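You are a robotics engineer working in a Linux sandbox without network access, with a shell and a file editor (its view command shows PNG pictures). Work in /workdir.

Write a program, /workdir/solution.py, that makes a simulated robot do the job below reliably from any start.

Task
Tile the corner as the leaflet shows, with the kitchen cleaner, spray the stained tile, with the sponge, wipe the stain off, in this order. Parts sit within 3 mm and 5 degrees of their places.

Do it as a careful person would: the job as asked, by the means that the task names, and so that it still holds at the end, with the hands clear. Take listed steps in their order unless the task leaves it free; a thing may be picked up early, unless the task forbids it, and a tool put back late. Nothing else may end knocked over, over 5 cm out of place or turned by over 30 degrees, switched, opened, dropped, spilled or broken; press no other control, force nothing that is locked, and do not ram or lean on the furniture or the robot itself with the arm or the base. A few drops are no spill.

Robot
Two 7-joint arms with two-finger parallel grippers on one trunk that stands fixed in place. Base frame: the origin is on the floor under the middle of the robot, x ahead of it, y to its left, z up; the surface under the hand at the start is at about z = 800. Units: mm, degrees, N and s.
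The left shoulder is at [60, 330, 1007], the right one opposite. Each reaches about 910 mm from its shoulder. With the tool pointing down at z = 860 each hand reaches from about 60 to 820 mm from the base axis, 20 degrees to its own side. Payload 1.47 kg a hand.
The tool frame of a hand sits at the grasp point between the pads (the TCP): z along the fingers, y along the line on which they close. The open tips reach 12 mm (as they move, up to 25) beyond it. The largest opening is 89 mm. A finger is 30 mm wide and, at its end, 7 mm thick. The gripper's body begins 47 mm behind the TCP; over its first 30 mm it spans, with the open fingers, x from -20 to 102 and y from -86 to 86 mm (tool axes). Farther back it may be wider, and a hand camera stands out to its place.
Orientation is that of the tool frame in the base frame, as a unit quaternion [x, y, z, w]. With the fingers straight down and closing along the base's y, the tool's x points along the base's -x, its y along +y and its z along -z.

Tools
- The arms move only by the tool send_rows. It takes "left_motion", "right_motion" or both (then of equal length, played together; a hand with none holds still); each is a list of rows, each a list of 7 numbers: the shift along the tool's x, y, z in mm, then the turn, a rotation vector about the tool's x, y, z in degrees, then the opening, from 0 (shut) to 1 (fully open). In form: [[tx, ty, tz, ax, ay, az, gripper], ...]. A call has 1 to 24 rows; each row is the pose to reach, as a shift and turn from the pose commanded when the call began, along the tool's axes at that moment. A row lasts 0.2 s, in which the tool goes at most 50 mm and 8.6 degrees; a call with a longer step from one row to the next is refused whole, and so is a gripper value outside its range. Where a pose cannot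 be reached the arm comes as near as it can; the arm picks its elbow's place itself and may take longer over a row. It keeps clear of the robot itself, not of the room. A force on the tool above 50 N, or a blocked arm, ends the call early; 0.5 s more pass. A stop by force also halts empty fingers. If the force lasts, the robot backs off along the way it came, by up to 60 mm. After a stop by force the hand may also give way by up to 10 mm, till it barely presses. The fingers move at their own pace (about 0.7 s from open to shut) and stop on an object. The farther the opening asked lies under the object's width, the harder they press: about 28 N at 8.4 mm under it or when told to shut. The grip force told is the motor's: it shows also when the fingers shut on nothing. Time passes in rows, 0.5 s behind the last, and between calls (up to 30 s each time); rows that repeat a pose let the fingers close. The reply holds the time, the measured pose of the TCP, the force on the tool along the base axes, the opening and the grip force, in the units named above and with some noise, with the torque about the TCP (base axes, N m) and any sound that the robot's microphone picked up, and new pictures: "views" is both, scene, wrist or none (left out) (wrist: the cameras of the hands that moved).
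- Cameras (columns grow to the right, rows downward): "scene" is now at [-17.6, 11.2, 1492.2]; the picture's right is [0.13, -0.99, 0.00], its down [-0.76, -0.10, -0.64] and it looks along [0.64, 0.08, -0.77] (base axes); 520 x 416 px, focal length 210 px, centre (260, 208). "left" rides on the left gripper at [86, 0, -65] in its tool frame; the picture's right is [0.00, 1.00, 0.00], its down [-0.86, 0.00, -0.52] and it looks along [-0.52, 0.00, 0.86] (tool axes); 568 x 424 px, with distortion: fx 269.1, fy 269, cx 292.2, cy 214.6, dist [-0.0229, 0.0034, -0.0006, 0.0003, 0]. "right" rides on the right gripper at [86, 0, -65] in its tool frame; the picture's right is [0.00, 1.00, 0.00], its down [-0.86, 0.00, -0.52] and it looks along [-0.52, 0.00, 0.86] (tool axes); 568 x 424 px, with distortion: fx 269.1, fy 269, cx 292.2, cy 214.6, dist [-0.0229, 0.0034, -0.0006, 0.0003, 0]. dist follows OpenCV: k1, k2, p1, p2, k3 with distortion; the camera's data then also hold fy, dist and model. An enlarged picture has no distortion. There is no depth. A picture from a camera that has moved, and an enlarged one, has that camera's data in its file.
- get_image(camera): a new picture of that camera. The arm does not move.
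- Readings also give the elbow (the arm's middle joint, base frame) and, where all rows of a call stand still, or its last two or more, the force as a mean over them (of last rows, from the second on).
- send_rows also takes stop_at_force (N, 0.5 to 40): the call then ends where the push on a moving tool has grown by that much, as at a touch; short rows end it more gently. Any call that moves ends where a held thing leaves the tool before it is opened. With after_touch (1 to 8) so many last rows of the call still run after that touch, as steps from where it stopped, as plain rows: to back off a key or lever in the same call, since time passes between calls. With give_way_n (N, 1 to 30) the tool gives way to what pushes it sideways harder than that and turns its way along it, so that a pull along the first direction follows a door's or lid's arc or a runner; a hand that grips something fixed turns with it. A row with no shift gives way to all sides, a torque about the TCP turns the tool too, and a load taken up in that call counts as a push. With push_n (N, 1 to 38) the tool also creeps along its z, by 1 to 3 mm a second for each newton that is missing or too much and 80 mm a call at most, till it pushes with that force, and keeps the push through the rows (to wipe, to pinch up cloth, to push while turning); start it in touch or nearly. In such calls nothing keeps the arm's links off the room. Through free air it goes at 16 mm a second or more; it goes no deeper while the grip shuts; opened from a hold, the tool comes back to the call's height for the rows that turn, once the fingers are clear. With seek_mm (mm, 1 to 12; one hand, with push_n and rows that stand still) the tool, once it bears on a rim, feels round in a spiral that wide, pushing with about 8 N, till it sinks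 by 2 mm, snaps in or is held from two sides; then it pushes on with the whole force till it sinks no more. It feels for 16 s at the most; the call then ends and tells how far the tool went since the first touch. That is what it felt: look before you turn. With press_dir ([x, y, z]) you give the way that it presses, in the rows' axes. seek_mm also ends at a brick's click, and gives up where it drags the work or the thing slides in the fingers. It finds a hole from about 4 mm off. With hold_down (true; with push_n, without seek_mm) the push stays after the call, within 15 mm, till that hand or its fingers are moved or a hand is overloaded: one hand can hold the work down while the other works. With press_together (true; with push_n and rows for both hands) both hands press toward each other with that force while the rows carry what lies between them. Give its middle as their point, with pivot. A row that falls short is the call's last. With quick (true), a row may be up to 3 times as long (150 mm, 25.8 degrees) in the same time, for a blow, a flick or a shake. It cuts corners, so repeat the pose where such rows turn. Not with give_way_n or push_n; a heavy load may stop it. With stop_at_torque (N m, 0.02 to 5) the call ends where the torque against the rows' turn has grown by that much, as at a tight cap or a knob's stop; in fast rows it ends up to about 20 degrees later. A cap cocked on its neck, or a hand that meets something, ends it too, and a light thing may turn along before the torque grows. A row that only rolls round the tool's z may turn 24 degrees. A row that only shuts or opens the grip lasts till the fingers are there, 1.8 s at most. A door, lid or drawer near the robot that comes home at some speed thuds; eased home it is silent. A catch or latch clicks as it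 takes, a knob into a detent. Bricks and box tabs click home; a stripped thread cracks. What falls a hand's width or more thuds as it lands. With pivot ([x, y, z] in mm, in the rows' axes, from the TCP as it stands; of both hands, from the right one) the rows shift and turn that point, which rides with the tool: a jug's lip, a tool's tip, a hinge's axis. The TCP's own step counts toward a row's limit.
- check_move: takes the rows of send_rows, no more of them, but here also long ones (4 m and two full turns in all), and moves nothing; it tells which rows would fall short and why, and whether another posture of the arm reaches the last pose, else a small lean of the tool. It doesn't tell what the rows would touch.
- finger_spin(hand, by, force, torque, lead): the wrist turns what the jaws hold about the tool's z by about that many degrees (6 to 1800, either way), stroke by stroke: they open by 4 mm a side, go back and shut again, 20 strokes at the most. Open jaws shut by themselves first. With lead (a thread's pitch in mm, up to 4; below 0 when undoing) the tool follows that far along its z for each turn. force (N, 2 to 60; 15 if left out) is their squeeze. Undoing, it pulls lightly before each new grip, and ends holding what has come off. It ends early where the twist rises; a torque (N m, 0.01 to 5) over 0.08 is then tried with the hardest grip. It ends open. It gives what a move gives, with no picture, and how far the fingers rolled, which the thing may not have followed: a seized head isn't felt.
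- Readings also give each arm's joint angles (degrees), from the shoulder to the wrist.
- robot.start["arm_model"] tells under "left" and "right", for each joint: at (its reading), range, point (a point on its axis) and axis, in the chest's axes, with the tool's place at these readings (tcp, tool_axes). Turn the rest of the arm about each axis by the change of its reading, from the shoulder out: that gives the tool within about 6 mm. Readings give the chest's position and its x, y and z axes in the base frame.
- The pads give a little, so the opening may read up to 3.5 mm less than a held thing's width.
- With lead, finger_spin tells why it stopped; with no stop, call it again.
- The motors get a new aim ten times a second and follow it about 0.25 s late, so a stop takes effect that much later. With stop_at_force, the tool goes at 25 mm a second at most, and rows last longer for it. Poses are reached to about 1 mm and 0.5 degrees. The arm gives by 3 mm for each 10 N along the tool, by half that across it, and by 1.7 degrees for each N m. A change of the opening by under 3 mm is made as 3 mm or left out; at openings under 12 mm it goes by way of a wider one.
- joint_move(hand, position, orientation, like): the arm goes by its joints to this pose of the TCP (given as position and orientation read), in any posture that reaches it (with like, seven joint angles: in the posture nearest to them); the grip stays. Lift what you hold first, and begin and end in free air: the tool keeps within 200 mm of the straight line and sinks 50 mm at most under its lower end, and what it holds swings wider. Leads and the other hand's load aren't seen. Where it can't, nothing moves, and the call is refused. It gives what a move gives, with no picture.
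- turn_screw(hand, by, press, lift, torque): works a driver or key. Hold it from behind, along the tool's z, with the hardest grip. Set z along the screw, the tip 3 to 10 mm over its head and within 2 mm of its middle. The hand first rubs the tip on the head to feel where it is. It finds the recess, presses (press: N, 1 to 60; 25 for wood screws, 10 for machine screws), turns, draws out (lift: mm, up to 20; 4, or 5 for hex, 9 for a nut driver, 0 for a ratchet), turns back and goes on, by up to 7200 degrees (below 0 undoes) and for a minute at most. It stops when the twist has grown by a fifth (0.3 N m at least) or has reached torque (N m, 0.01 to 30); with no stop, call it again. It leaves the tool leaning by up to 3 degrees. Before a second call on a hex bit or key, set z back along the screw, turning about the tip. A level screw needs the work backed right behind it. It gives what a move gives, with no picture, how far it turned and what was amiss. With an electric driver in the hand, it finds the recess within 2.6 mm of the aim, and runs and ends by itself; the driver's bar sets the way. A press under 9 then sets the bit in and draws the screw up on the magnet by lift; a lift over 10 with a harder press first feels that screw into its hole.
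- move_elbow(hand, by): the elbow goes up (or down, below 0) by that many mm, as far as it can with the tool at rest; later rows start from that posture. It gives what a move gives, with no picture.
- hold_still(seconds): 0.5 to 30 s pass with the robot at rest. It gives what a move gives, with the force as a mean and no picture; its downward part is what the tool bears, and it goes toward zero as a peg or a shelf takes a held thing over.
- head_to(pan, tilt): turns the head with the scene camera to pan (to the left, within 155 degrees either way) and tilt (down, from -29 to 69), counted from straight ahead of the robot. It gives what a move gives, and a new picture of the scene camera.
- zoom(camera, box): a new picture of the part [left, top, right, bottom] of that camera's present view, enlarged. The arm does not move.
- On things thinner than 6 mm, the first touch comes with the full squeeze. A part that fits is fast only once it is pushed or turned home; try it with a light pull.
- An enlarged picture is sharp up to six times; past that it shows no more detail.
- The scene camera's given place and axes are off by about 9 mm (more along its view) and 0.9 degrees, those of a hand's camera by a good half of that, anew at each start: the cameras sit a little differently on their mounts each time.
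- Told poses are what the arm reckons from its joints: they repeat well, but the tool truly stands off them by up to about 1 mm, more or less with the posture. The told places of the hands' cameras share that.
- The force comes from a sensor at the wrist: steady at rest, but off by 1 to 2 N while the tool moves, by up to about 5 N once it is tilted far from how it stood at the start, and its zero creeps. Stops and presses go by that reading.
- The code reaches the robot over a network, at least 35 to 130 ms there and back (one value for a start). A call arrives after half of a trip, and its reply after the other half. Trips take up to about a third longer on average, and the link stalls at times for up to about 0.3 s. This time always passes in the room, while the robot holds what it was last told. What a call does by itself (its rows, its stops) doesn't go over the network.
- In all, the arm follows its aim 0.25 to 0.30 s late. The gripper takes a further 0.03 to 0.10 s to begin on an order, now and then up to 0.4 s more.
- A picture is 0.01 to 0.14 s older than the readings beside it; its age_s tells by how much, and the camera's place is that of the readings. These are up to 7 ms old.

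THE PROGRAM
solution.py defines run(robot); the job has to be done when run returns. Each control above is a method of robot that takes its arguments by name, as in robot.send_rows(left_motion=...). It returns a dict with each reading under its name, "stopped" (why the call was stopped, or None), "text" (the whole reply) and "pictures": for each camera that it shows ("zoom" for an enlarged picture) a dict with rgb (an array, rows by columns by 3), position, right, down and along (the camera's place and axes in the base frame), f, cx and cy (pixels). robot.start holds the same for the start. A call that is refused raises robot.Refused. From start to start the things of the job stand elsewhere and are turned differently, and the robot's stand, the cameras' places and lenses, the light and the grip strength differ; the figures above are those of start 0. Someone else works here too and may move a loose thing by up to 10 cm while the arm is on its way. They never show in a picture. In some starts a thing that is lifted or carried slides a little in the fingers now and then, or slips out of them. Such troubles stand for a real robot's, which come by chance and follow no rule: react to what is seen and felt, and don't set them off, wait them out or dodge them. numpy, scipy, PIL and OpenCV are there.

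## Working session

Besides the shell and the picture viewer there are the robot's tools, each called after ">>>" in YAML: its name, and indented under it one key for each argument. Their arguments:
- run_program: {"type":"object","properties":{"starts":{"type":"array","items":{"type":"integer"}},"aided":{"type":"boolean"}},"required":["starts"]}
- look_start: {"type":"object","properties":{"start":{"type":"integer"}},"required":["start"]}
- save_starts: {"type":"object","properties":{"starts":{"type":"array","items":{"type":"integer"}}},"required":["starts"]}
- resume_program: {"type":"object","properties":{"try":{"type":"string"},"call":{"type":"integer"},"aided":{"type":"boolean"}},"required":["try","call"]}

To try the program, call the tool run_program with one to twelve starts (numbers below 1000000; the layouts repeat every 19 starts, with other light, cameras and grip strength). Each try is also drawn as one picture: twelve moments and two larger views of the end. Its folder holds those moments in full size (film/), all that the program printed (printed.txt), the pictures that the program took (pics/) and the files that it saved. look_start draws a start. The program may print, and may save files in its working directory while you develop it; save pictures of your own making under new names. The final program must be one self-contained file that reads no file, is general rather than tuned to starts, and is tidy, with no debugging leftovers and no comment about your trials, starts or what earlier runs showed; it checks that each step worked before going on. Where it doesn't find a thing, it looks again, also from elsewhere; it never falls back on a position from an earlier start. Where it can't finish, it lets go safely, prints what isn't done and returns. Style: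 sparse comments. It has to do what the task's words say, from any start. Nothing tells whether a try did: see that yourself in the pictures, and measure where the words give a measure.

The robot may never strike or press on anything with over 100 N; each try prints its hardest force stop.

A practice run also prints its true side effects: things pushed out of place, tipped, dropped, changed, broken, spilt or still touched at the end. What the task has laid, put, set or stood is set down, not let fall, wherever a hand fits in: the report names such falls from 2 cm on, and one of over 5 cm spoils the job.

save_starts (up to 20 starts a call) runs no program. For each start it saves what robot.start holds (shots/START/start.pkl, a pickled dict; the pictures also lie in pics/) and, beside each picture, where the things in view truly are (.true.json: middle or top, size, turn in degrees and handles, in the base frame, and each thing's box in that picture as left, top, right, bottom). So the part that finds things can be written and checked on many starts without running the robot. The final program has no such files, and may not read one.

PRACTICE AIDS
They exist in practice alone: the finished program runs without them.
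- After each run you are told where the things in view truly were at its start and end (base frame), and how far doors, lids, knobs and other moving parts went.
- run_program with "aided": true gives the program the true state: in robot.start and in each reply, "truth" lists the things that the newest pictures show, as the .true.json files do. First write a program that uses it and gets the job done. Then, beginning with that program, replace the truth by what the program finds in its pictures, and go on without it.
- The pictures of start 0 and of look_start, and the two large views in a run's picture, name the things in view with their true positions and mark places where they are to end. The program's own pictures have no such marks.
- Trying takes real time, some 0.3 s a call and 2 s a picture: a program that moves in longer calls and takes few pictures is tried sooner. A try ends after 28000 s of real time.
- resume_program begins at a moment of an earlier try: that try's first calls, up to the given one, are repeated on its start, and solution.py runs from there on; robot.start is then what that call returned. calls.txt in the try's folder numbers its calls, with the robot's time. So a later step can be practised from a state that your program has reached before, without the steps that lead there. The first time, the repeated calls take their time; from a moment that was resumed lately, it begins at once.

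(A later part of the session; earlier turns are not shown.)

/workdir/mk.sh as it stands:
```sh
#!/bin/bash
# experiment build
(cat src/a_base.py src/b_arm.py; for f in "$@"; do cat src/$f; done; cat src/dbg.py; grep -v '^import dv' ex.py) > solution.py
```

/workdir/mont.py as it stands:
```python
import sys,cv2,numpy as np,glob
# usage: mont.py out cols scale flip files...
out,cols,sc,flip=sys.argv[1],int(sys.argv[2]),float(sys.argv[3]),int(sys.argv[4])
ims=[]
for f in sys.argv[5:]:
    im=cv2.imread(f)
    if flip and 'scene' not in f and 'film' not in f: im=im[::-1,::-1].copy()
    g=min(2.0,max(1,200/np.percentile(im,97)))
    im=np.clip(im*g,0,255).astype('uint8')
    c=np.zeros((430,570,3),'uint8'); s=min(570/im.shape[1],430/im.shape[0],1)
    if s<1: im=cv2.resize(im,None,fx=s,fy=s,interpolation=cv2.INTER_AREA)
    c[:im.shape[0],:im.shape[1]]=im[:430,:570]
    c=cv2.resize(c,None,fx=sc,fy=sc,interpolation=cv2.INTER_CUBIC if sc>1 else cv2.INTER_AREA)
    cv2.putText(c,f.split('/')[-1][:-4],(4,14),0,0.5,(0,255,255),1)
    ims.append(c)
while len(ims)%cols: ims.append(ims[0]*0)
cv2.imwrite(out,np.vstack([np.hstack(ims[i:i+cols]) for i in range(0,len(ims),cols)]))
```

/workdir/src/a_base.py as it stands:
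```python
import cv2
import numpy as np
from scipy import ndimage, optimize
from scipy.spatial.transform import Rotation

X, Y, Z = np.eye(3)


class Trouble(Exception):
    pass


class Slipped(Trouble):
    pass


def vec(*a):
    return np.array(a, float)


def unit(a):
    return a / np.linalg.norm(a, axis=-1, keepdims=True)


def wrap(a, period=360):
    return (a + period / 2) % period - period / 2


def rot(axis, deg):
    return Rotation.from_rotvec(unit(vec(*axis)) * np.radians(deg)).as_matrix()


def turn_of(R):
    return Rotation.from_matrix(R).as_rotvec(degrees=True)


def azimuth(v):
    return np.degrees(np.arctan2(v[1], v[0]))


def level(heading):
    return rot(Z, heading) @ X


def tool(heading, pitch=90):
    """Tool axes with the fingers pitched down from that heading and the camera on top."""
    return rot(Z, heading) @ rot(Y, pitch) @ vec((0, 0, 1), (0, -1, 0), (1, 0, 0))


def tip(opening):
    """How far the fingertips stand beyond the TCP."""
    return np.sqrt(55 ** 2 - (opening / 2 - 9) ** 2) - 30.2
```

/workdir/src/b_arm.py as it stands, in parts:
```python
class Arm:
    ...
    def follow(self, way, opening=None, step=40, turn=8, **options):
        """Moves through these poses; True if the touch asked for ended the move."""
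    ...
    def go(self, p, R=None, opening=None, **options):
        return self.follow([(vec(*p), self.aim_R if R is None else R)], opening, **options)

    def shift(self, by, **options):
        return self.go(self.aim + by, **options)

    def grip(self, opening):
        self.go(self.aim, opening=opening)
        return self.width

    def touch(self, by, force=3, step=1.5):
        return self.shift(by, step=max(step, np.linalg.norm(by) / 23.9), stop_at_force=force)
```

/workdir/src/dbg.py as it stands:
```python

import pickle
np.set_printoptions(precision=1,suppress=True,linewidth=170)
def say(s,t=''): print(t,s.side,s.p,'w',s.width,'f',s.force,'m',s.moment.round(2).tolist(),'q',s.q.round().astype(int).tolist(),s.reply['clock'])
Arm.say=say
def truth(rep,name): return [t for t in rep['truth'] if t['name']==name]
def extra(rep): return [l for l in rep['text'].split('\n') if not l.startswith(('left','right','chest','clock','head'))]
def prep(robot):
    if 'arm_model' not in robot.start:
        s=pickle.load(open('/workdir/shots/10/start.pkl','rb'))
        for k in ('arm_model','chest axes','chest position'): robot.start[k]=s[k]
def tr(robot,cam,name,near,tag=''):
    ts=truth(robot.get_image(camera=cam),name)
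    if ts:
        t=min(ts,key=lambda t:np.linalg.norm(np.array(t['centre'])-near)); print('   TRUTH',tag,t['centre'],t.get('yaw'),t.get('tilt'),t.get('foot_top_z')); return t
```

View /workdir/v/a.png

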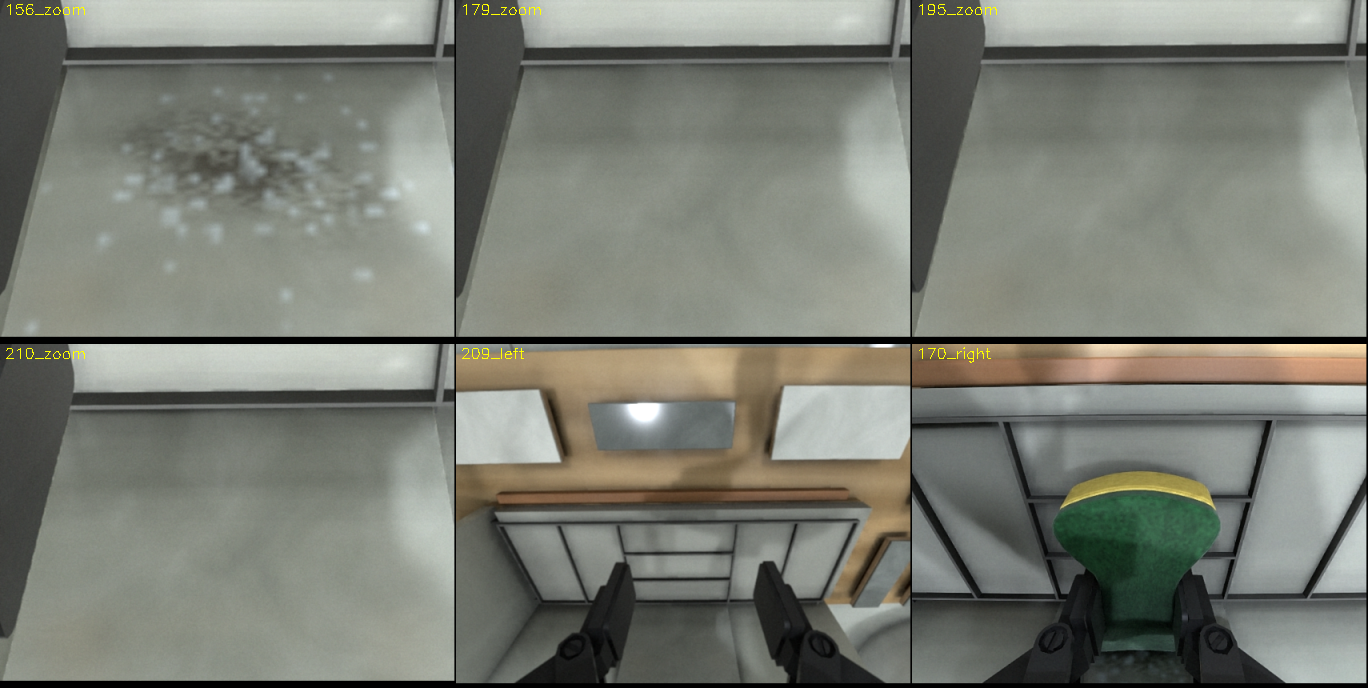

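```bash
cd /workdir && cat > ex.py <<'E'
def feel(A,d,reach,force=3,step=.6):
    hit=A.touch(d*reach,force,step); return hit
def pick(A,c,h,w,e,off=0):
    Q=tool(h); top=vec(c[0],c[1],829)
    A.go([*A.p[:2],1010]); A.go([*top[:2],1010],Q,w-14); A.go(top+Z*(tip(w-14)+3),step=25)
    f0=A.force[2]; feel(A,-Z,7); zt=A.p[2]-tip(A.width)+.3*(A.force[2]-f0); print('  top',round(zt,2),A.force[2]-f0,A.width)
    A.go(top+Z*(tip(w-14)+5)+X*off,Q,w+6); A.grip(w+6); A.go([top[0]+off,top[1],zt-e+tip(w)],step=4)
    A.grip(0); hold=vec(0,0,A.p[2]-(zt-5)); print('  e',round(zt-A.p[2]+tip(w),2),A.width)
    A.shift(Z*30,step=8)
    return hold
def lay(A,hold,c,u,v,w,h,phi,psi=2.2,zb=2.0):
    Q0=tool(h); arm=hold+Q0.T@(u*56.5+v*w/2-Z*5)
    def pose(K,phi,psi):
        Q=rot(np.cross(Z,u),psi)@rot(np.cross(Z,v),phi)@Q0
        return K-Q@arm,Q
    def corner(): return A.p+A.R@arm
    def rel(): d=corner()-c; return np.round([d@u-57,d@v-w/2-.5,d[2]],1).tolist()
    K=c+u*(57-2.2)+v*(w/2+.5-1.6-(5-zb)*np.tan(np.radians(phi)))+Z*zb
    p,Q=pose(K,phi,psi); back=v*45*(phi>15)
    A.go([*A.p[:2],1000],step=25); A.go([*(p+back)[:2],1000],Q0,step=25,turn=6); A.go(p+Z*30+back,step=20); A.go(p+Z*22+back*.45,Q,step=10,turn=4); A.go(p+Z*8,step=5)
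    t=A.go(p,step=1,stop_at_force=3); out=[('in',t,rel())]
    t=feel(A,u,5,2.5); out.append(('u',t,rel(),A.force.tolist()))
    K=A.aim+A.aim_R@arm
    t=A.go(*pose(K-Z*.6,phi,0),step=.5,turn=.4,stop_at_force=2.5); out.append(('lev',t,rel()))
    if not t: t=feel(A,-Z,2.5,2.5); out.append(('z',t,rel()))
    t=feel(A,v,4.5,3); out.append(('v',t,rel(),A.force.tolist()))
    print('  ',*out)
    A.grip(w+4); A.shift(-A.R[:,2]*30,step=10); A.go(A.aim+Z*50+back*.5,Q0)
def run(robot):
    R=Arm(robot,'right'); L=Arm(robot,'left')
    park={R:(vec(300,-430,1200),tool(90)),L:(vec(300,480,1200),tool(-90))}
    L.go(*park[L])
    P=vec(*truth(robot.start,'corner panel')[0]['centre']); O=vec(P[0]-5.8,P[1]+5.7,835)
    jobs=[(R,(-148,-296),90,55,(0,-145),X,Y,180,25,-1.5),(R,(-148,-149),90,55,(0,-87),X,Y,180,7,0),
          (L,(-148,145),-90,55,(0,87),X,Y,-180,7,0),(L,(-121,275),-180,55,(0,145),X,Y,-180,7,0),
          (L,(26,255),-180,35.7,(38.67,0),Y,-X,-90,26,0),(L,(26,325),-180,35.7,(0,0),Y,-X,-90,10,0),(R,(-148,-2),90,35.7,(-38.67,0),Y,-X,90,10,0)]
    last=R
    for A,s,hp,w,cell,u,v,h,phi,off in jobs:
        if A is not last: last.go([*last.p[:2],1100]); last.go(*park[last]); last=A
        c=O+vec(*cell,0); name='white floor tile' if w>50 else 'grey floor tile'; src=P+vec(*s,0)
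        for i in range(3):
            try:
                hold=pick(A,src,hp,w,5.5,off); lay(A,hold,c,u,v,w,h,phi); break
            except Slipped:
                A.say('SLIP'); t=tr(robot,A.side,name,A.p)
                if not t or np.linalg.norm(vec(*t['centre'])-src)>52 or t['centre'][2]!=824: break
                src=vec(*t['centre'])
        print(cell,c,end=''); tr(robot,A.side,name,c)
E
./mk.sh
```

```text
(no output)
```

>>> run_program:
  starts: [10,16]
  aided: true

```text
start 10: the program ran to its end; ended at 241 s after 152 calls; force stops 0; side effects: none; picture: runs/023_start10/film.png
truly, at the start (base frame, mm): white floor tile middle [285.0, 285.0, 824.0], turned 0.0 degrees; white floor tile middle [258.0, 155.0, 824.0], turned -90.0 degrees; white floor tile middle [258.0, -139.0, 824.0], turned -90.0 degrees; white floor tile middle [258.0, -286.0, 824.0], turned -90.0 degrees; grey floor tile middle [432.0, 265.0, 824.0], turned 0.0 degrees; grey floor tile middle [432.0, 335.0, 824.0], turned 0.0 degrees; grey floor tile middle [258.0, 8.0, 824.0], turned -90.0 degrees; skirting tile middle [479.0, -286.0, 863.0], turned -90.0 degrees; stained tile middle [335.0, -286.0, 863.0], turned -90.0 degrees; skirting tile middle [383.0, -286.0, 863.0], turned -90.0 degrees; skirting tile middle [431.0, -286.0, 863.0], turned -90.0 degrees; kitchen cleaner middle [841.0, -432.0, 935.0], turned 151.0 degrees; sponge middle [655.0, -316.0, 816.0]; corner panel middle [406.0, 10.0, 873.0], turned -90.0 degrees; tiling board middle [355.0, -10.0, 816.0], turned -90.0 degrees; blue nozzle middle [728.0, 23.0, 1068.0], turned to 0.0 degrees (shut 0.0, open 90.0)
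truly, at the end (base frame, mm): white floor tile middle [400.0, 161.0, 840.0], turned 0.0 degrees; white floor tile middle [400.0, 103.0, 840.0], turned 180.0 degrees; white floor tile middle [400.0, -71.0, 840.0], turned 0.0 degrees; white floor tile middle [400.0, -129.0, 840.0], turned 0.0 degrees; grey floor tile middle [439.0, 16.0, 840.0], turned 90.0 degrees; grey floor tile middle [426.0, 83.0, 850.0], turned 63.0 degrees; grey floor tile middle [361.0, 16.0, 840.0], turned -90.0 degrees; stained tile middle [335.0, -286.0, 863.0], turned -90.0 degrees; skirting tile middle [383.0, -286.0, 863.0], turned -90.0 degrees; kitchen cleaner middle [841.0, -432.0, 935.0], turned 151.0 degrees; sponge middle [655.0, -316.0, 816.0]; corner panel middle [406.0, 10.0, 873.0], turned -90.0 degrees; tiling board middle [355.0, -10.0, 816.0], turned -90.0 degrees; measuring jug middle [675.0, 150.0, 872.0], turned 110.0 degrees; blue-topped spray bottle middle [721.0, -31.0, 911.0], turned -97.0 degrees; blue trigger middle [728.0, 24.0, 1032.0], turned to -0.0 degrees (shut 0.0, open 30.0)
truly, parts that move: blue nozzle turns from 0 (shut) to 90 (open) degrees: 0 at the start, 0 to 0 on the way, 0 at the end; left double base unit door turns from 0 (shut) to 108 (open) degrees: 0 at the start, 0 to 0 on the way, 0 at the end; blue trigger turns from 0 (shut) to 30 (open) degrees: -0 at the start, -0 to -0 on the way, -0 at the end
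  top 829.51 0.30000000000000004 41.0
  e 5.6 54.7
   ('in', False, [-2.3, -4.1, 2.0]) ('u', True, [-0.4, -3.7, 2.0], [-0.3, 0.1, -1.5]) ('lev', True, [-0.6, -2.9, 2.2]) ('v', True, [-0.1, -0.8, 2.6], [-0.4, 0.1, -1.6])
(0, -145) [ 400.2 -129.3  835. ]   TRUTH  [400.0, -129.0, 840.0] 0.0 0 [835.0, 845.0]
  top 829.57 0.3 40.7
  e 5.37 54.7
   ('in', False, [-2.0, -1.7, 1.7]) ('u', True, [-0.6, -1.8, 1.5], [-0.8, 0.1, -1.3]) ('lev', False, [-0.1, -2.1, 1.8]) ('z', True, [-0.2, -1.9, 1.5]) ('v', True, [-0.5, -0.1, 1.1], [0.1, -0.9, 0.0])
(0, -87) [400.2 -71.3 835. ]   TRUTH  [400.0, -71.0, 840.0] 0.0 0 [835.0, 845.0]
  top 829.35 -0.10000000000000003 40.7
  e 5.65 55.1
   ('in', False, [-2.3, -1.7, 1.7]) ('u', True, [-0.6, -1.3, 2.1], [-0.3, 0.0, -1.2]) ('lev', False, [-0.4, -1.4, 1.5]) ('z', True, [-0.4, -1.4, 1.3]) ('v', True, [-0.8, -0.1, 1.4], [0.7, -0.6, 0.0])
(0, 87) [400.2 102.7 835. ]   TRUTH  [400.0, 103.0, 840.0] 180.0 0 [835.0, 845.0]
  top 829.7 0.4 40.7
  e 6.6 54.7
   ('in', False, [-3.5, -1.9, 1.1]) ('u', True, [-2.3, -1.7, 1.0], [0.3, 0.1, -1.2]) ('lev', True, [-2.1, -2.1, 2.4]) ('v', True, [-2.1, 0.0, 2.3], [1.2, -0.6, -0.2])
(0, 145) [400.2 160.7 835. ]   TRUTH  [400.0, 161.0, 840.0] 0.0 0 [835.0, 845.0]
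  top 829.75 0.4 21.7
  e 5.43 35.7
   ('in', False, [-2.5, -3.1, 1.8]) ('u', True, [-0.0, -3.0, 2.2], [0.9, -0.9, -0.8]) ('lev', True, [0.3, -3.0, 2.4]) ('v', True, [0.1, -1.7, 2.1], [1.2, -0.3, 0.1])
(38.67, 0) [438.9  15.7 835. ]   TRUTH  [439.0, 16.0, 840.0] 90.0 0 [835.0, 845.0]
  top 829.75 0.7 22.0
  e 5.23 35.7
SLIP left [ 401.9   67.3 1000.3] w 0.0 f [0.4 0.3 0.5] m [-0.05, 0.07, -0.01] q [33, -8, 4, 121, 0, 68, -67] 202.1
   TRUTH  [426.0, 83.0, 850.0] 63.0 0 [845.0, 855.0]
(0, 0) [400.2  15.7 835. ]   TRUTH  [439.0, 16.0, 840.0] 90.0 0 [835.0, 845.0]
  top 829.84 0.7 21.7
  e 5.82 35.7
   ('in', False, [-1.8, -1.2, 2.0]) ('u', True, [1.2, -1.1, 1.3], [0.1, -0.5, -0.7]) ('lev', True, [1.3, -1.6, 1.7]) ('v', True, [1.3, -1.6, 1.7], [-0.1, -0.6, 0.0])
(-38.67, 0) [361.5  15.7 835. ]   TRUTH  [361.0, 16.0, 840.0] -90.0 0 [835.0, 845.0]

start 16: the program ran to its end; ended at 275 s after 176 calls; force stops 0; side effects: none; picture: runs/023_start16/film.png
truly, at the start (base frame, mm): white floor tile middle [385.0, 385.0, 824.0], turned 0.0 degrees; white floor tile middle [358.0, 255.0, 824.0], turned -90.0 degrees; white floor tile middle [358.0, -39.0, 824.0], turned -90.0 degrees; white floor tile middle [358.0, -186.0, 824.0], turned -90.0 degrees; grey floor tile middle [532.0, 365.0, 824.0], turned 0.0 degrees; grey floor tile middle [532.0, 435.0, 824.0], turned 0.0 degrees; grey floor tile middle [358.0, 108.0, 824.0], turned -90.0 degrees; skirting tile middle [579.0, -186.0, 863.0], turned -90.0 degrees; stained tile middle [435.0, -186.0, 863.0], turned -90.0 degrees; skirting tile middle [483.0, -186.0, 863.0], turned -90.0 degrees; skirting tile middle [531.0, -186.0, 863.0], turned -90.0 degrees; kitchen cleaner middle [858.0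, -205.0, 935.0], turned 120.0 degrees; sponge middle [687.0, -197.0, 816.0]; corner panel middle [506.0, 110.0, 873.0], turned -90.0 degrees; tiling board middle [455.0, 90.0, 816.0], turned -90.0 degrees; blue trigger middle [828.0, 124.0, 1032.0], turned to -0.0 degrees (shut 0.0, open 30.0)
truly, at the end (base frame, mm): white floor tile middle [500.0, 261.0, 840.0], turned 0.0 degrees; white floor tile middle [500.0, 203.0, 840.0], turned -180.0 degrees; white floor tile middle [500.0, 29.0, 840.0], turned 0.0 degrees; white floor tile middle [500.0, -29.0, 840.0], turned 0.0 degrees; grey floor tile middle [539.0, 116.0, 840.0], turned 90.0 degrees; grey floor tile middle [500.0, 116.0, 840.0], turned 90.0 degrees; grey floor tile middle [462.0, 116.0, 840.0], turned -90.0 degrees; skirting tile middle [579.0, -186.0, 863.0], turned -90.0 degrees; stained tile middle [435.0, -186.0, 863.0], turned -90.0 degrees; skirting tile middle [483.0, -186.0, 863.0], turned -90.0 degrees; skirting tile middle [531.0, -186.0, 863.0], turned -90.0 degrees; kitchen cleaner middle [858.0, -205.0, 935.0], turned 120.0 degrees; sponge middle [687.0, -197.0, 816.0]; corner panel middle [506.0, 110.0, 873.0], turned -90.0 degrees; tiling board middle [455.0, 90.0, 816.0], turned -90.0 degrees; measuring jug middle [775.0, 250.0, 872.0], turned 110.0 degrees
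truly, parts that move: blue trigger turns from 0 (shut) to 30 (open) degrees: -0 at the start, -0 to -0 on the way, -0 at the end; left double base unit door turns from 0 (shut) to 108 (open) degrees: 0 at the start, 0 to 0 on the way, 0 at the end; top drawer slides from 0 (shut) to 475 (open) mm: 0 at the start, 0 to 0 on the way, 0 at the end; second drawer slides from 0 (shut) to 475 (open) mm: 0 at the start, 0 to 0 on the way, 0 at the end
[-0.1, -3.9, 2.9], [-0.3, 0.4, -1.3]) ('lev', True, [-0.1, -3.3, 2.9]) ('v', True, [-0.1, -0.8, 3.1], [-0.4, -0.7, -0.2])
(0, -145) [500.2 -29.3 835. ]   TRUTH  [500.0, -29.0, 840.0] 0.0 0 [835.0, 845.0]
  top 829.85 0.7 40.3
  e 5.65 55.3
   ('in', False, [-2.5, -2.7, 1.3]) ('u', True, [-0.4, -2.2, 1.8], [-0.6, 0.3, -0.8]) ('lev', False, [-0.3, -2.0, 1.4]) ('z', True, [-0.4, -2.0, 1.4]) ('v', True, [-0.5, -0.3, 1.4], [0.3, 0.2, -0.3])
(0, -87) [500.2  28.7 835. ]   TRUTH  [500.0, 29.0, 840.0] 0.0 0 [835.0, 845.0]
  top 829.32 0.6 41.2
  e 5.71 54.7
   ('in', False, [-2.7, -2.1, 2.7]) ('u', True, [0.5, -2.2, 2.7], [-0.2, 0.1, -1.3]) ('lev', False, [0.2, -2.2, 1.8]) ('z', True, [0.3, -2.1, 1.7]) ('v', True, [0.4, 0.3, 1.7], [-0.2, -1.0, -1.9])
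(0, 87) [500.2 202.7 835. ]   TRUTH  [500.0, 203.0, 840.0] -180.0 0 [835.0, 845.0]
  top 829.56 0.49999999999999994 40.9
  e 4.95 55.3
SLIP left [498.8 262.3 907.4] w 0.0 f [-0.3 -0.4 -0.8] m [0.06, -0.04, 0.01] q [100, -21, -86, 127, -25, 57, -153] 138.0
   TRUTH  [500.0, 260.0, 840.0] 0.0 0 [835.0, 845.0]
(0, 145) [500.2 260.7 835. ]   TRUTH  [500.0, 260.0, 840.0] 0.0 0 [835.0, 845.0]
  top 829.87 0.09999999999999998 22.0
  e 5.95 35.6
   ('in', False, [-2.6, -2.2, 2.3]) ('u', True, [1.5, -3.0, 3.8], [0.5, -0.8, -0.4]) ('lev', True, [1.4, -3.0, 3.7]) ('v', True, [1.9, 1.2, 3.8], [0.9, -0.3, 0.1])
(38.67, 0) [538.9 115.7 835. ]   TRUTH  [539.0, 116.0, 840.0] 90.0 0 [835.0, 845.0]
  top 830.15 1.1 21.2
  e 5.74 35.6
SLIP left [532.  434.2 878.4] w 0.0 f [ 0.2  0.3 -0.5] m [-0.05, 0.03, 0.02] q [94, -46, -94, 118, -51, 68, -157] 187.7
   TRUTH  [531.0, 433.0, 824.0] 0.0 0 [819.0, 829.0]
  top 829.88 -0.2 22.0
  e 5.46 35.6
   ('in', False, [-2.4, -2.5, 2.3]) ('u', True, [-0.2, -2.0, 2.4], [0.1, -0.7, -1.4]) ('lev', False, [-0.2, -2.7, 1.6]) ('z', True, [-0.2, -2.7, 1.6]) ('v', True, [-0.2, -0.9, 1.4], [1.1, 0.1, -0.8])
(0, 0) [500.2 115.7 835. ]   TRUTH  [500.0, 116.0, 840.0] 90.0 0 [835.0, 845.0]
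  top 829.58 0.5 21.6
  e 5.46 35.6
SLIP right [ 357.8  106.5 1000.9] w 0.0 f [ 0.1  0.5 -0.1] m [-0.07, 0.01, -0.01] q [48, 10, 8, 99, -1, 71, -34] 243.4
   TRUTH  [355.0, 109.0, 824.0] -88.0 0 [819.0, 829.0]
  top 829.71 0.9 22.0
  e 4.99 35.6
   ('in', False, [-2.9, -2.3, 1.7]) ('u', True, [-0.5, -2.0, 1.3], [0.0, 0.0, -0.9]) ('lev', False, [-0.1, -2.6, 1.8]) ('z', True, [-0.1, -2.5, 1.3]) ('v', True, [-0.7, -0.1, 1.4], [1.1, 0.5, -0.6])
(-38.67, 0) [461.5 115.7 835. ]   TRUTH  [462.0, 116.0, 840.0] -90.0 0 [835.0, 845.0]
```

```bash
cd /workdir && cat runs/023_start10/printed.txt | cut -c1-260
```

```text
  top 829.51 0.30000000000000004 41.0
  e 5.6 54.7
   ('in', False, [-2.3, -4.1, 2.0]) ('u', True, [-0.4, -3.7, 2.0], [-0.3, 0.1, -1.5]) ('lev', True, [-0.6, -2.9, 2.2]) ('v', True, [-0.1, -0.8, 2.6], [-0.4, 0.1, -1.6])
(0, -145) [ 400.2 -129.3  835. ]   TRUTH  [400.0, -129.0, 840.0] 0.0 0 [835.0, 845.0]
  top 829.57 0.3 40.7
  e 5.37 54.7
   ('in', False, [-2.0, -1.7, 1.7]) ('u', True, [-0.6, -1.8, 1.5], [-0.8, 0.1, -1.3]) ('lev', False, [-0.1, -2.1, 1.8]) ('z', True, [-0.2, -1.9, 1.5]) ('v', True, [-0.5, -0.1, 1.1], [0.1, -0.9, 0.0])
(0, -87) [400.2 -71.3 835. ]   TRUTH  [400.0, -71.0, 840.0] 0.0 0 [835.0, 845.0]
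  top 829.35 -0.10000000000000003 40.7
  e 5.65 55.1
   ('in', False, [-2.3, -1.7, 1.7]) ('u', True, [-0.6, -1.3, 2.1], [-0.3, 0.0, -1.2]) ('lev', False, [-0.4, -1.4, 1.5]) ('z', True, [-0.4, -1.4, 1.3]) ('v', True, [-0.8, -0.1, 1.4], [0.7, -0.6, 0.0])
(0, 87) [400.2 102.7 835. ]   TRUTH  [400.0, 103.0, 840.0] 180.0 0 [835.0, 845.0]
  top 829.7 0.4 40.7
  e 6.6 54.7
   ('in', False, [-3.5, -1.9, 1.1]) ('u', True, [-2.3, -1.7, 1.0], [0.3, 0.1, -1.2]) ('lev', True, [-2.1, -2.1, 2.4]) ('v', True, [-2.1, 0.0, 2.3], [1.2, -0.6, -0.2])
(0, 145) [400.2 160.7 835. ]   TRUTH  [400.0, 161.0, 840.0] 0.0 0 [835.0, 845.0]
  top 829.75 0.4 21.7
  e 5.43 35.7
   ('in', False, [-2.5, -3.1, 1.8]) ('u', True, [-0.0, -3.0, 2.2], [0.9, -0.9, -0.8]) ('lev', True, [0.3, -3.0, 2.4]) ('v', True, [0.1, -1.7, 2.1], [1.2, -0.3, 0.1])
(38.67, 0) [438.9  15.7 835. ]   TRUTH  [439.0, 16.0, 840.0] 90.0 0 [835.0, 845.0]
  top 829.75 0.7 22.0
  e 5.23 35.7
SLIP left [ 401.9   67.3 1000.3] w 0.0 f [0.4 0.3 0.5] m [-0.05, 0.07, -0.01] q [33, -8, 4, 121, 0, 68, -67] 202.1
   TRUTH  [426.0, 83.0, 850.0] 63.0 0 [845.0, 855.0]
(0, 0) [400.2  15.7 835. ]   TRUTH  [439.0, 16.0, 840.0] 90.0 0 [835.0, 845.0]
  top 829.84 0.7 21.7
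  e 5.82 35.7
   ('in', False, [-1.8, -1.2, 2.0]) ('u', True, [1.2, -1.1, 1.3], [0.1, -0.5, -0.7]) ('lev', True, [1.3, -1.6, 1.7]) ('v', True, [1.3, -1.6, 1.7], [-0.1, -0.6, 0.0])
(-38.67, 0) [361.5  15.7 835. ]   TRUTH  [361.0, 16.0, 840.0] -90.0 0 [835.0, 845.0]
```

```bash
cd /workdir && cp ex.py ex_floor.py && cat > ex.py <<'E'
def run(robot):
    R=Arm(robot,'right'); L=Arm(robot,'left')
    L.go(vec(300,480,1200),tool(-90))
    P=vec(*truth(robot.start,'corner panel')[0]['centre'])
    A=R; w=35.7; src=P+vec(-148,-2,0); name='grey floor tile'; h=90
    def look():
        rep=robot.get_image(camera='right'); ts=truth(rep,name); return min(ts,key=lambda t:np.linalg.norm(vec(*t['centre'])-A.p))
    A.go([*src[:2],1000],tool(90),60)
    for e,g in ((5.5,0),(9,0),(5.5,33),(7,0),(5.5,0),(9,0),(5.5,33),(7,0),(5.5,0),(9,0),(5.5,33),(7,0)):
        t=look(); c=t['centre']; h=90+wrap(t['yaw']-90,180)
        A.go([c[0],c[1],880],tool(h),w+10); A.go([c[0],c[1],c[2]+5.6-e+tip(w)],step=8); A.grip(g); out=[e,g,A.reply['right_finger_force'],A.width]
        try:
            p=vec(*src[:2],829.6-e+tip(w)+20); A.go(p,tool(90),step=8)
            for i in range(5):
                t=look(); out.append((np.round(vec(*t['centre'])-A.p).astype(int).tolist(),t['tilt']))
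                if i<4: A.follow([(p+Z*25,tool(90)),(p+Y*25,tool(130)),(p-Y*25,tool(60)),(p,tool(90))],step=25)
            A.go(p-Z*19,step=6)
        except Slipped: out.append(('SLIP',A.reply['clock']))
        print(*out); A.grip(w+10); A.go([*A.p[:2],930])
E
./mk.sh
```

```text
(no output)
```

>>> run_program:
  starts: [16]
  aided: true

```text
start 16: the program ran to its end; ended at 259 s after 174 calls; force stops 0; side effects: none; picture: runs/024_start16/film.png
truly, at the start (base frame, mm): white floor tile middle [385.0, 385.0, 824.0], turned 0.0 degrees; white floor tile middle [358.0, 255.0, 824.0], turned -90.0 degrees; white floor tile middle [358.0, -39.0, 824.0], turned -90.0 degrees; white floor tile middle [358.0, -186.0, 824.0], turned -90.0 degrees; grey floor tile middle [532.0, 365.0, 824.0], turned 0.0 degrees; grey floor tile middle [532.0, 435.0, 824.0], turned 0.0 degrees; grey floor tile middle [358.0, 108.0, 824.0], turned -90.0 degrees; skirting tile middle [579.0, -186.0, 863.0], turned -90.0 degrees; stained tile middle [435.0, -186.0, 863.0], turned -90.0 degrees; skirting tile middle [483.0, -186.0, 863.0], turned -90.0 degrees; skirting tile middle [531.0, -186.0, 863.0], turned -90.0 degrees; kitchen cleaner middle [858.0, -205.0, 935.0], turned 120.0 degrees; sponge middle [687.0, -197.0, 816.0]; corner panel middle [506.0, 110.0, 873.0], turned -90.0 degrees; tiling board middle [455.0, 90.0, 816.0], turned -90.0 degrees; blue trigger middle [828.0, 124.0, 1032.0], turned to -0.0 degrees (shut 0.0, open 30.0)
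truly, at the end (base frame, mm): white floor tile middle [385.0, 385.0, 824.0], turned 0.0 degrees; white floor tile middle [358.0, 255.0, 824.0], turned -90.0 degrees; white floor tile middle [358.0, -39.0, 824.0], turned -90.0 degrees; white floor tile middle [358.0, -186.0, 824.0], turned -90.0 degrees; grey floor tile middle [532.0, 365.0, 824.0], turned 0.0 degrees; grey floor tile middle [532.0, 435.0, 824.0], turned 0.0 degrees; grey floor tile middle [358.0, 84.0, 824.0], turned -117.0 degrees; skirting tile middle [579.0, -186.0, 863.0], turned -90.0 degrees; stained tile middle [435.0, -186.0, 863.0], turned -90.0 degrees; skirting tile middle [483.0, -186.0, 863.0], turned -90.0 degrees; skirting tile middle [531.0, -186.0, 863.0], turned -90.0 degrees; kitchen cleaner middle [858.0, -205.0, 935.0], turned 120.0 degrees; sponge middle [687.0, -197.0, 816.0]; tiling board middle [455.0, 90.0, 816.0], turned -90.0 degrees; corner panel middle [506.0, 110.0, 873.0], turned -90.0 degrees; measuring jug middle [775.0, 250.0, 872.0], turned 110.0 degrees
truly, parts that move: blue trigger turns from 0 (shut) to 30 (open) degrees: -0 at the start, -0 to -0 on the way, -0 at the end; left double base unit door turns from 0 (shut) to 108 (open) degrees: 0 at the start, 0 to 0 on the way, 0 at the end; top drawer slides from 0 (shut) to 475 (open) mm: 0 at the start, 0 to 0 on the way, 0 at the end
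5.5 0 27.6 35.6 ([0, 0, -24], 0) ([0, 0, -24], 0) ('SLIP', 17.3)
9 0 27.8 35.6 ([0, -1, -21], 0) ([0, -1, -21], 0) ([0, 0, -20], 0) ([0, 0, -21], 0) ([0, 0, -21], 0)
5.5 33 17.2 35.6 ([0, 0, -24], 0) ([0, -1, -24], 0) ([0, 0, -24], 0) ([0, -1, -24], 0) ([0, -1, -24], 0)
7 0 27.7 35.6 ([0, 0, -24], 0) ([0, -1, -23], 0) ([0, 0, -23], 0) ([0, 0, -23], 0) ([0, -1, -24], 0)
5.5 0 28.1 35.6 ([0, 1, -24], 0) ([0, 0, -24], 0) ([0, 0, -24], 0) ('SLIP', 115.3)
9 0 27.8 35.6 ([0, -1, -21], 0) ([0, 0, -21], 0) ([-1, 0, -23], 0) ([0, -1, -24], 0) ([0, 0, -24], 0)
5.5 33 16.4 35.6 ([0, 0, -24], 0) ([1, 0, -24], 0) ('SLIP', 156.4)
7 0 28.2 35.6 ([0, 0, -23], 0) ([0, 1, -23], 0) ([0, 1, -26], 0) ([0, 1, -26], 0) ([0, 0, -27], 0)
5.5 0 27.5 35.6 ([0, 0, -24], 0) ([0, 0, -24], 0) ('SLIP', 196.7)
9 0 27.6 35.6 ([0, -1, -21], 1) ([0, 0, -20], 1) ([0, 0, -20], 1) ([0, 0, -20], 1) ([0, 0, -21], 1)
5.5 33 16.8 35.6 ([0, 0, -24], 0) ('SLIP', 231.9)
7 0 27.9 35.6 ([0, -1, -22], 0) ([0, 0, -22], 0) ([0, 0, -22], 0) ([0, 0, -22], 0) ('SLIP', 256.7)
```

```bash
cd /workdir && cat > ex.py <<'E'
def feel(A,d,reach,force=3,step=.6):
    return A.touch(d*reach,force,step)
def pick(A,c,h,w,e,off=0):
    Q=tool(h); top=vec(c[0]+off,c[1],829.6)
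    A.go([*A.p[:2],1000]); A.go([*top[:2],1000],Q,w+6); A.go(top+Z*(tip(w)+5),step=30); A.go(top+Z*(tip(w)-e),step=5)
    A.grip(0); return vec(0,0,A.p[2]-824.6)
def lay(A,hold,c,u,v,w,h,phi,name,psi=5.5,zb=1.5):
    Q0=tool(h); arm=hold+Q0.T@(u*56.5+v*w/2-Z*5)
    def pose(K,phi,psi):
        Q=rot(np.cross(Z,u),psi)@rot(np.cross(Z,v),phi)@Q0
        return K-Q@arm,Q
    def rel(): d=A.p+A.R@arm-c; return np.round([d@u-57,d@v-w/2-.5,d[2]],1).tolist()
    K=c+u*(57-2.5)+v*(w/2+.5-1.8-(5-zb)*np.tan(np.radians(phi)))+Z*zb
    p,Q=pose(K,phi,psi); back=v*60*(phi>15); s=A.aim; via=p+back
    if s[0]<c[0]-100: mid=vec(s[0],via[1],915)
    else: mid=vec(min(via[0],c[0]-10),s[1],915)
    A.follow([(s+Z*25,A.aim_R),([*s[:2],915],A.aim_R),(mid,Q0),(vec(*via[:2],915),Q0),(p+Z*22+back*.3,Q),(p+Z*12,Q)],step=35)
    t=truth(A.robot.get_image(camera=A.side),name); t=min(t,key=lambda t:np.linalg.norm(vec(*t['centre'])-A.p)); h2=A.R.T@(vec(*t['centre'])-A.p)
    if h2[2]-hold[2]>1.5: print('   slid',h2-hold); arm=arm+vec(0,0,h2[2]-hold[2]); p,Q=pose(K,phi,psi)
    A.go(p+Z*5,step=4)
    t=A.go(p-Z*1,step=1,stop_at_force=2.5); out=[('in',t,rel())]
    t=feel(A,u,5,2.5); out.append(('u',t,rel()))
    t=feel(A,v,5,3); out.append(('v',t,rel()))
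    print('  ',*out)
    A.grip(w+4); A.shift(-A.R[:,2]*30,step=10); A.go(A.aim+Z*50+back*.5,Q0)
def run(robot):
    R=Arm(robot,'right'); L=Arm(robot,'left')
    park={R:(vec(300,-430,1200),tool(90)),L:(vec(300,480,1200),tool(-90))}
    L.go(*park[L])
    P=vec(*truth(robot.start,'corner panel')[0]['centre']); O=vec(P[0]-5.8,P[1]+5.7,835)
    jobs=[(R,(-148,-296),90,55,(0,-145),X,Y,180,25,-1.5),(R,(-148,-149),90,55,(0,-87),X,Y,180,7,0),
          (L,(-148,145),-90,55,(0,87),X,Y,-180,6,0),(L,(-121,275),-180,55,(0,145),X,Y,-180,7,0),
          (L,(26,255),-180,35.7,(38.67,0),Y,-X,-90,26,0),(L,(26,325),-180,35.7,(0,0),Y,-X,-90,10,0),(R,(-148,-2),90,35.7,(-38.67,0),Y,-X,90,10,0)]
    last=R
    for A,s,hp,w,cell,u,v,h,phi,off in jobs:
        if A is not last: last.go([*last.p[:2],1100]); last.go(*park[last]); last=A
        c=O+vec(*cell,0); name='white floor tile' if w>50 else 'grey floor tile'; src=P+vec(*s,0)
        for i in range(3):
            try:
                hold=pick(A,src,hp,w,9.5,off); lay(A,hold,c,u,v,w,h,phi,name); break
            except Slipped:
                A.say('SLIP'); t=tr(robot,A.side,name,A.p)
                if not t or np.linalg.norm(vec(*t['centre'])-src)>52 or t['centre'][2]!=824: break
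                src=vec(*t['centre'])
        print(cell,end=''); tr(robot,A.side,name,c)
E
./mk.sh
```

```text
(no output)
```

>>> run_program:
  starts: [10,16]
  aided: true

```text
start 10: the program ran to its end; ended at 184 s after 120 calls; force stops 0; side effects: none; picture: runs/025_start10/film.png
truly, at the start (base frame, mm): white floor tile middle [285.0, 285.0, 824.0], turned 0.0 degrees; white floor tile middle [258.0, 155.0, 824.0], turned -90.0 degrees; white floor tile middle [258.0, -139.0, 824.0], turned -90.0 degrees; white floor tile middle [258.0, -286.0, 824.0], turned -90.0 degrees; grey floor tile middle [432.0, 265.0, 824.0], turned 0.0 degrees; grey floor tile middle [432.0, 335.0, 824.0], turned 0.0 degrees; grey floor tile middle [258.0, 8.0, 824.0], turned -90.0 degrees; skirting tile middle [479.0, -286.0, 863.0], turned -90.0 degrees; stained tile middle [335.0, -286.0, 863.0], turned -90.0 degrees; skirting tile middle [383.0, -286.0, 863.0], turned -90.0 degrees; skirting tile middle [431.0, -286.0, 863.0], turned -90.0 degrees; kitchen cleaner middle [841.0, -432.0, 935.0], turned 151.0 degrees; sponge middle [655.0, -316.0, 816.0]; corner panel middle [406.0, 10.0, 873.0], turned -90.0 degrees; tiling board middle [355.0, -10.0, 816.0], turned -90.0 degrees; blue nozzle middle [728.0, 23.0, 1068.0], turned to 0.0 degrees (shut 0.0, open 90.0)
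truly, at the end (base frame, mm): white floor tile middle [400.0, 161.0, 840.0], turned 0.0 degrees; white floor tile middle [400.0, 103.0, 840.0], turned -180.0 degrees; white floor tile middle [400.0, -71.0, 840.0], turned 0.0 degrees; white floor tile middle [400.0, -129.0, 840.0], turned 0.0 degrees; grey floor tile middle [439.0, 16.0, 840.0], turned 90.0 degrees; grey floor tile middle [400.0, 16.0, 840.0], turned 90.0 degrees; grey floor tile middle [361.0, 16.0, 840.0], turned -90.0 degrees; stained tile middle [334.0, -286.0, 863.0], turned -90.0 degrees; skirting tile middle [383.0, -286.0, 863.0], turned -90.0 degrees; kitchen cleaner middle [841.0, -432.0, 935.0], turned 151.0 degrees; sponge middle [655.0, -316.0, 816.0]; corner panel middle [406.0, 10.0, 873.0], turned -90.0 degrees; tiling board middle [355.0, -10.0, 816.0], turned -90.0 degrees; measuring jug middle [675.0, 150.0, 872.0], turned 110.0 degrees; blue-topped spray bottle middle [721.0, -31.0, 911.0], turned -97.0 degrees; spray head middle [721.0, -28.0, 945.0], turned -97.0 degrees
truly, parts that move: blue nozzle turns from 0 (shut) to 90 (open) degrees: 0 at the start, 0 to 0 on the way, 0 at the end; left double base unit door turns from 0 (shut) to 108 (open) degrees: 0 at the start, 0 to 0 on the way, 0 at the end
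SLIP right [ 256.3 -262.5  914.8] w 0.0 f [ 0.1 -0.4 -0.2] m [0.06, 0.0, -0.01] q [39, -60, -19, 167, -17, 72, -65] 13.2
   TRUTH  [257.0, -285.0, 824.0] -89.0 0 [819.0, 829.0]
   ('in', True, [-1.9, -3.5, 2.5]) ('u', True, [-1.1, -3.2, 2.4]) ('v', True, [-0.9, -0.3, 2.4])
(0, -145)   TRUTH  [400.0, -129.0, 840.0] 0.0 0 [835.0, 845.0]
   ('in', True, [-2.6, -2.2, 1.1]) ('u', True, [-2.3, -2.0, 1.1]) ('v', True, [-2.9, 0.2, 0.9])
(0, -87)   TRUTH  [400.0, -71.0, 840.0] 0.0 0 [835.0, 845.0]
   ('in', True, [-1.0, -2.6, 4.3]) ('u', True, [-0.6, -2.4, 4.1]) ('v', True, [-0.7, -0.9, 4.2])
(0, 87)   TRUTH  [400.0, 103.0, 840.0] -180.0 0 [835.0, 845.0]
   ('in', True, [-2.3, -3.1, 2.1]) ('u', True, [0.7, -3.1, 2.2]) ('v', True, [0.5, -1.6, 1.6])
(0, 145)   TRUTH  [400.0, 161.0, 840.0] 0.0 0 [835.0, 845.0]
   slid [ 0.2 -0.1  4.3]
   ('in', False, [-2.7, -3.4, 1.1]) ('u', True, [-0.2, -3.3, 1.3]) ('v', True, [-0.2, -1.6, 1.6])
(38.67, 0)   TRUTH  [439.0, 16.0, 840.0] 90.0 0 [835.0, 845.0]
   ('in', True, [-2.4, -1.3, 1.7]) ('u', True, [-0.2, -2.3, 2.1]) ('v', True, [-0.5, -0.6, 1.7])
(0, 0)   TRUTH  [400.0, 16.0, 840.0] 90.0 0 [835.0, 845.0]
   ('in', False, [-2.9, -3.5, 1.2]) ('u', True, [-0.6, -3.4, 1.2]) ('v', False, [-0.6, -0.2, 1.5])
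(-38.67, 0)   TRUTH  [361.0, 16.0, 840.0] -90.0 0 [835.0, 845.0]

start 16: the program ran to its end; ended at 193 s after 127 calls; force stops 0; side effects: none; picture: runs/025_start16/film.png
truly, at the start (base frame, mm): white floor tile middle [385.0, 385.0, 824.0], turned 0.0 degrees; white floor tile middle [358.0, 255.0, 824.0], turned -90.0 degrees; white floor tile middle [358.0, -39.0, 824.0], turned -90.0 degrees; white floor tile middle [358.0, -186.0, 824.0], turned -90.0 degrees; grey floor tile middle [532.0, 365.0, 824.0], turned 0.0 degrees; grey floor tile middle [532.0, 435.0, 824.0], turned 0.0 degrees; grey floor tile middle [358.0, 108.0, 824.0], turned -90.0 degrees; skirting tile middle [579.0, -186.0, 863.0], turned -90.0 degrees; stained tile middle [435.0, -186.0, 863.0], turned -90.0 degrees; skirting tile middle [483.0, -186.0, 863.0], turned -90.0 degrees; skirting tile middle [531.0, -186.0, 863.0], turned -90.0 degrees; kitchen cleaner middle [858.0, -205.0, 935.0], turned 120.0 degrees; sponge middle [687.0, -197.0, 816.0]; corner panel middle [506.0, 110.0, 873.0], turned -90.0 degrees; tiling board middle [455.0, 90.0, 816.0], turned -90.0 degrees; blue trigger middle [828.0, 124.0, 1032.0], turned to -0.0 degrees (shut 0.0, open 30.0)
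truly, at the end (base frame, mm): white floor tile middle [500.0, 261.0, 840.0], turned 0.0 degrees; white floor tile middle [501.0, 203.0, 840.0], turned -180.0 degrees; white floor tile middle [500.0, 29.0, 840.0], turned 0.0 degrees; white floor tile middle [500.0, -32.0, 842.0], turned 0.0 degrees; grey floor tile middle [539.0, 116.0, 840.0], turned 90.0 degrees; grey floor tile middle [500.0, 116.0, 840.0], turned 90.0 degrees; grey floor tile middle [462.0, 116.0, 840.0], turned -90.0 degrees; skirting tile middle [579.0, -186.0, 863.0], turned -90.0 degrees; stained tile middle [434.0, -186.0, 863.0], turned -90.0 degrees; skirting tile middle [483.0, -186.0, 863.0], turned -90.0 degrees; skirting tile middle [531.0, -186.0, 863.0], turned -90.0 degrees; kitchen cleaner middle [858.0, -205.0, 935.0], turned 120.0 degrees; sponge middle [687.0, -197.0, 816.0]; corner panel middle [506.0, 110.0, 873.0], turned -90.0 degrees; tiling board middle [455.0, 90.0, 816.0], turned -90.0 degrees; measuring jug middle [775.0, 250.0, 872.0], turned 110.0 degrees
truly, parts that move: blue trigger turns from 0 (shut) to 30 (open) degrees: -0 at the start, -0 to -0 on the way, -0 at the end; left double base unit door turns from 0 (shut) to 108 (open) degrees: 0 at the start, 0 to 0 on the way, 0 at the end; top drawer slides from 0 (shut) to 475 (open) mm: 0 at the start, 0 to 0 on the way, 0 at the end; second drawer slides from 0 (shut) to 475 (open) mm: 0 at the start, 0 to 0 on the way, 0 at the end
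SLIP right [ 356.8 -132.1  915.2] w 0.0 f [0.2 0.3 0. ] m [-0.03, 0.03, -0.01] q [53, -19, -18, 144, -7, 54, -71] 13.6
   TRUTH  [357.0, -173.0, 824.0] -84.0 0 [819.0, 829.0]
SLIP right [ 355.6 -150.3  915.1] w 0.0 f [0.  0.5 0.6] m [-0.07, -0.02, 0.0] q [49, -21, -17, 146, -8, 54, -62] 21.8
   TRUTH  [356.0, -174.0, 824.0] -92.0 0 [819.0, 829.0]
   ('in', True, [-2.0, -3.3, 3.2]) ('u', True, [0.0, -3.4, 2.9]) ('v', True, [0.1, -3.3, 3.1])
(0, -145)   TRUTH  [500.0, -32.0, 842.0] 0.0 6 [835.0, 850.0]
   ('in', False, [-2.2, -2.8, 1.6]) ('u', True, [-0.2, -1.7, 1.5]) ('v', True, [-1.0, -1.4, 1.3])
(0, -87)   TRUTH  [500.0, 29.0, 840.0] 0.0 0 [835.0, 845.0]
   ('in', True, [-2.6, -1.2, 1.4]) ('u', True, [-1.3, -1.3, 1.3]) ('v', True, [-1.6, 0.4, 1.5])
(0, 87)   TRUTH  [501.0, 203.0, 840.0] -180.0 0 [835.0, 845.0]
   ('in', True, [-2.7, -2.2, 5.7]) ('u', True, [-1.4, -1.5, 5.5]) ('v', True, [-1.3, 0.8, 5.4])
(0, 145)   TRUTH  [500.0, 261.0, 840.0] 0.0 0 [835.0, 845.0]
   slid [-0.5 -0.2  4.1]
   ('in', False, [-2.1, -3.8, 1.1]) ('u', True, [-1.1, -3.4, 0.9]) ('v', True, [-0.9, -1.9, 0.8])
(38.67, 0)   TRUTH  [539.0, 116.0, 840.0] 90.0 0 [835.0, 845.0]
   ('in', True, [-2.5, -1.8, 1.4]) ('u', True, [-1.3, -1.7, 1.4]) ('v', True, [-2.0, -0.5, 1.4])
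(0, 0)   TRUTH  [500.0, 116.0, 840.0] 90.0 0 [835.0, 845.0]
   ('in', True, [-2.8, -3.6, 1.7]) ('u', True, [-0.0, -3.4, 1.9]) ('v', False, [-0.1, -0.2, 2.6])
(-38.67, 0)   TRUTH  [462.0, 116.0, 840.0] -90.0 0 [835.0, 845.0]
```

```bash
cd /workdir && cp ex.py ex_floor2.py && P=runs/025_start16/pics; ls $P/*.png | xargs -n1 basename | tr '\n' ' '; python mont.py v/a.png 3 0.8 0 $(ls $P/*.png | sed -n '6,9p;14,15p')
```

```text
000_left.png 000_right.png 000_scene.png 010_right.png 018_right.png 028_right.png 037_right.png 047_right.png 056_right.png 068_left.png 078_left.png 086_left.png 096_left.png 106_left.png 115_left.png 125_left.png 134_left.png 144_right.png 153_right.png 
```

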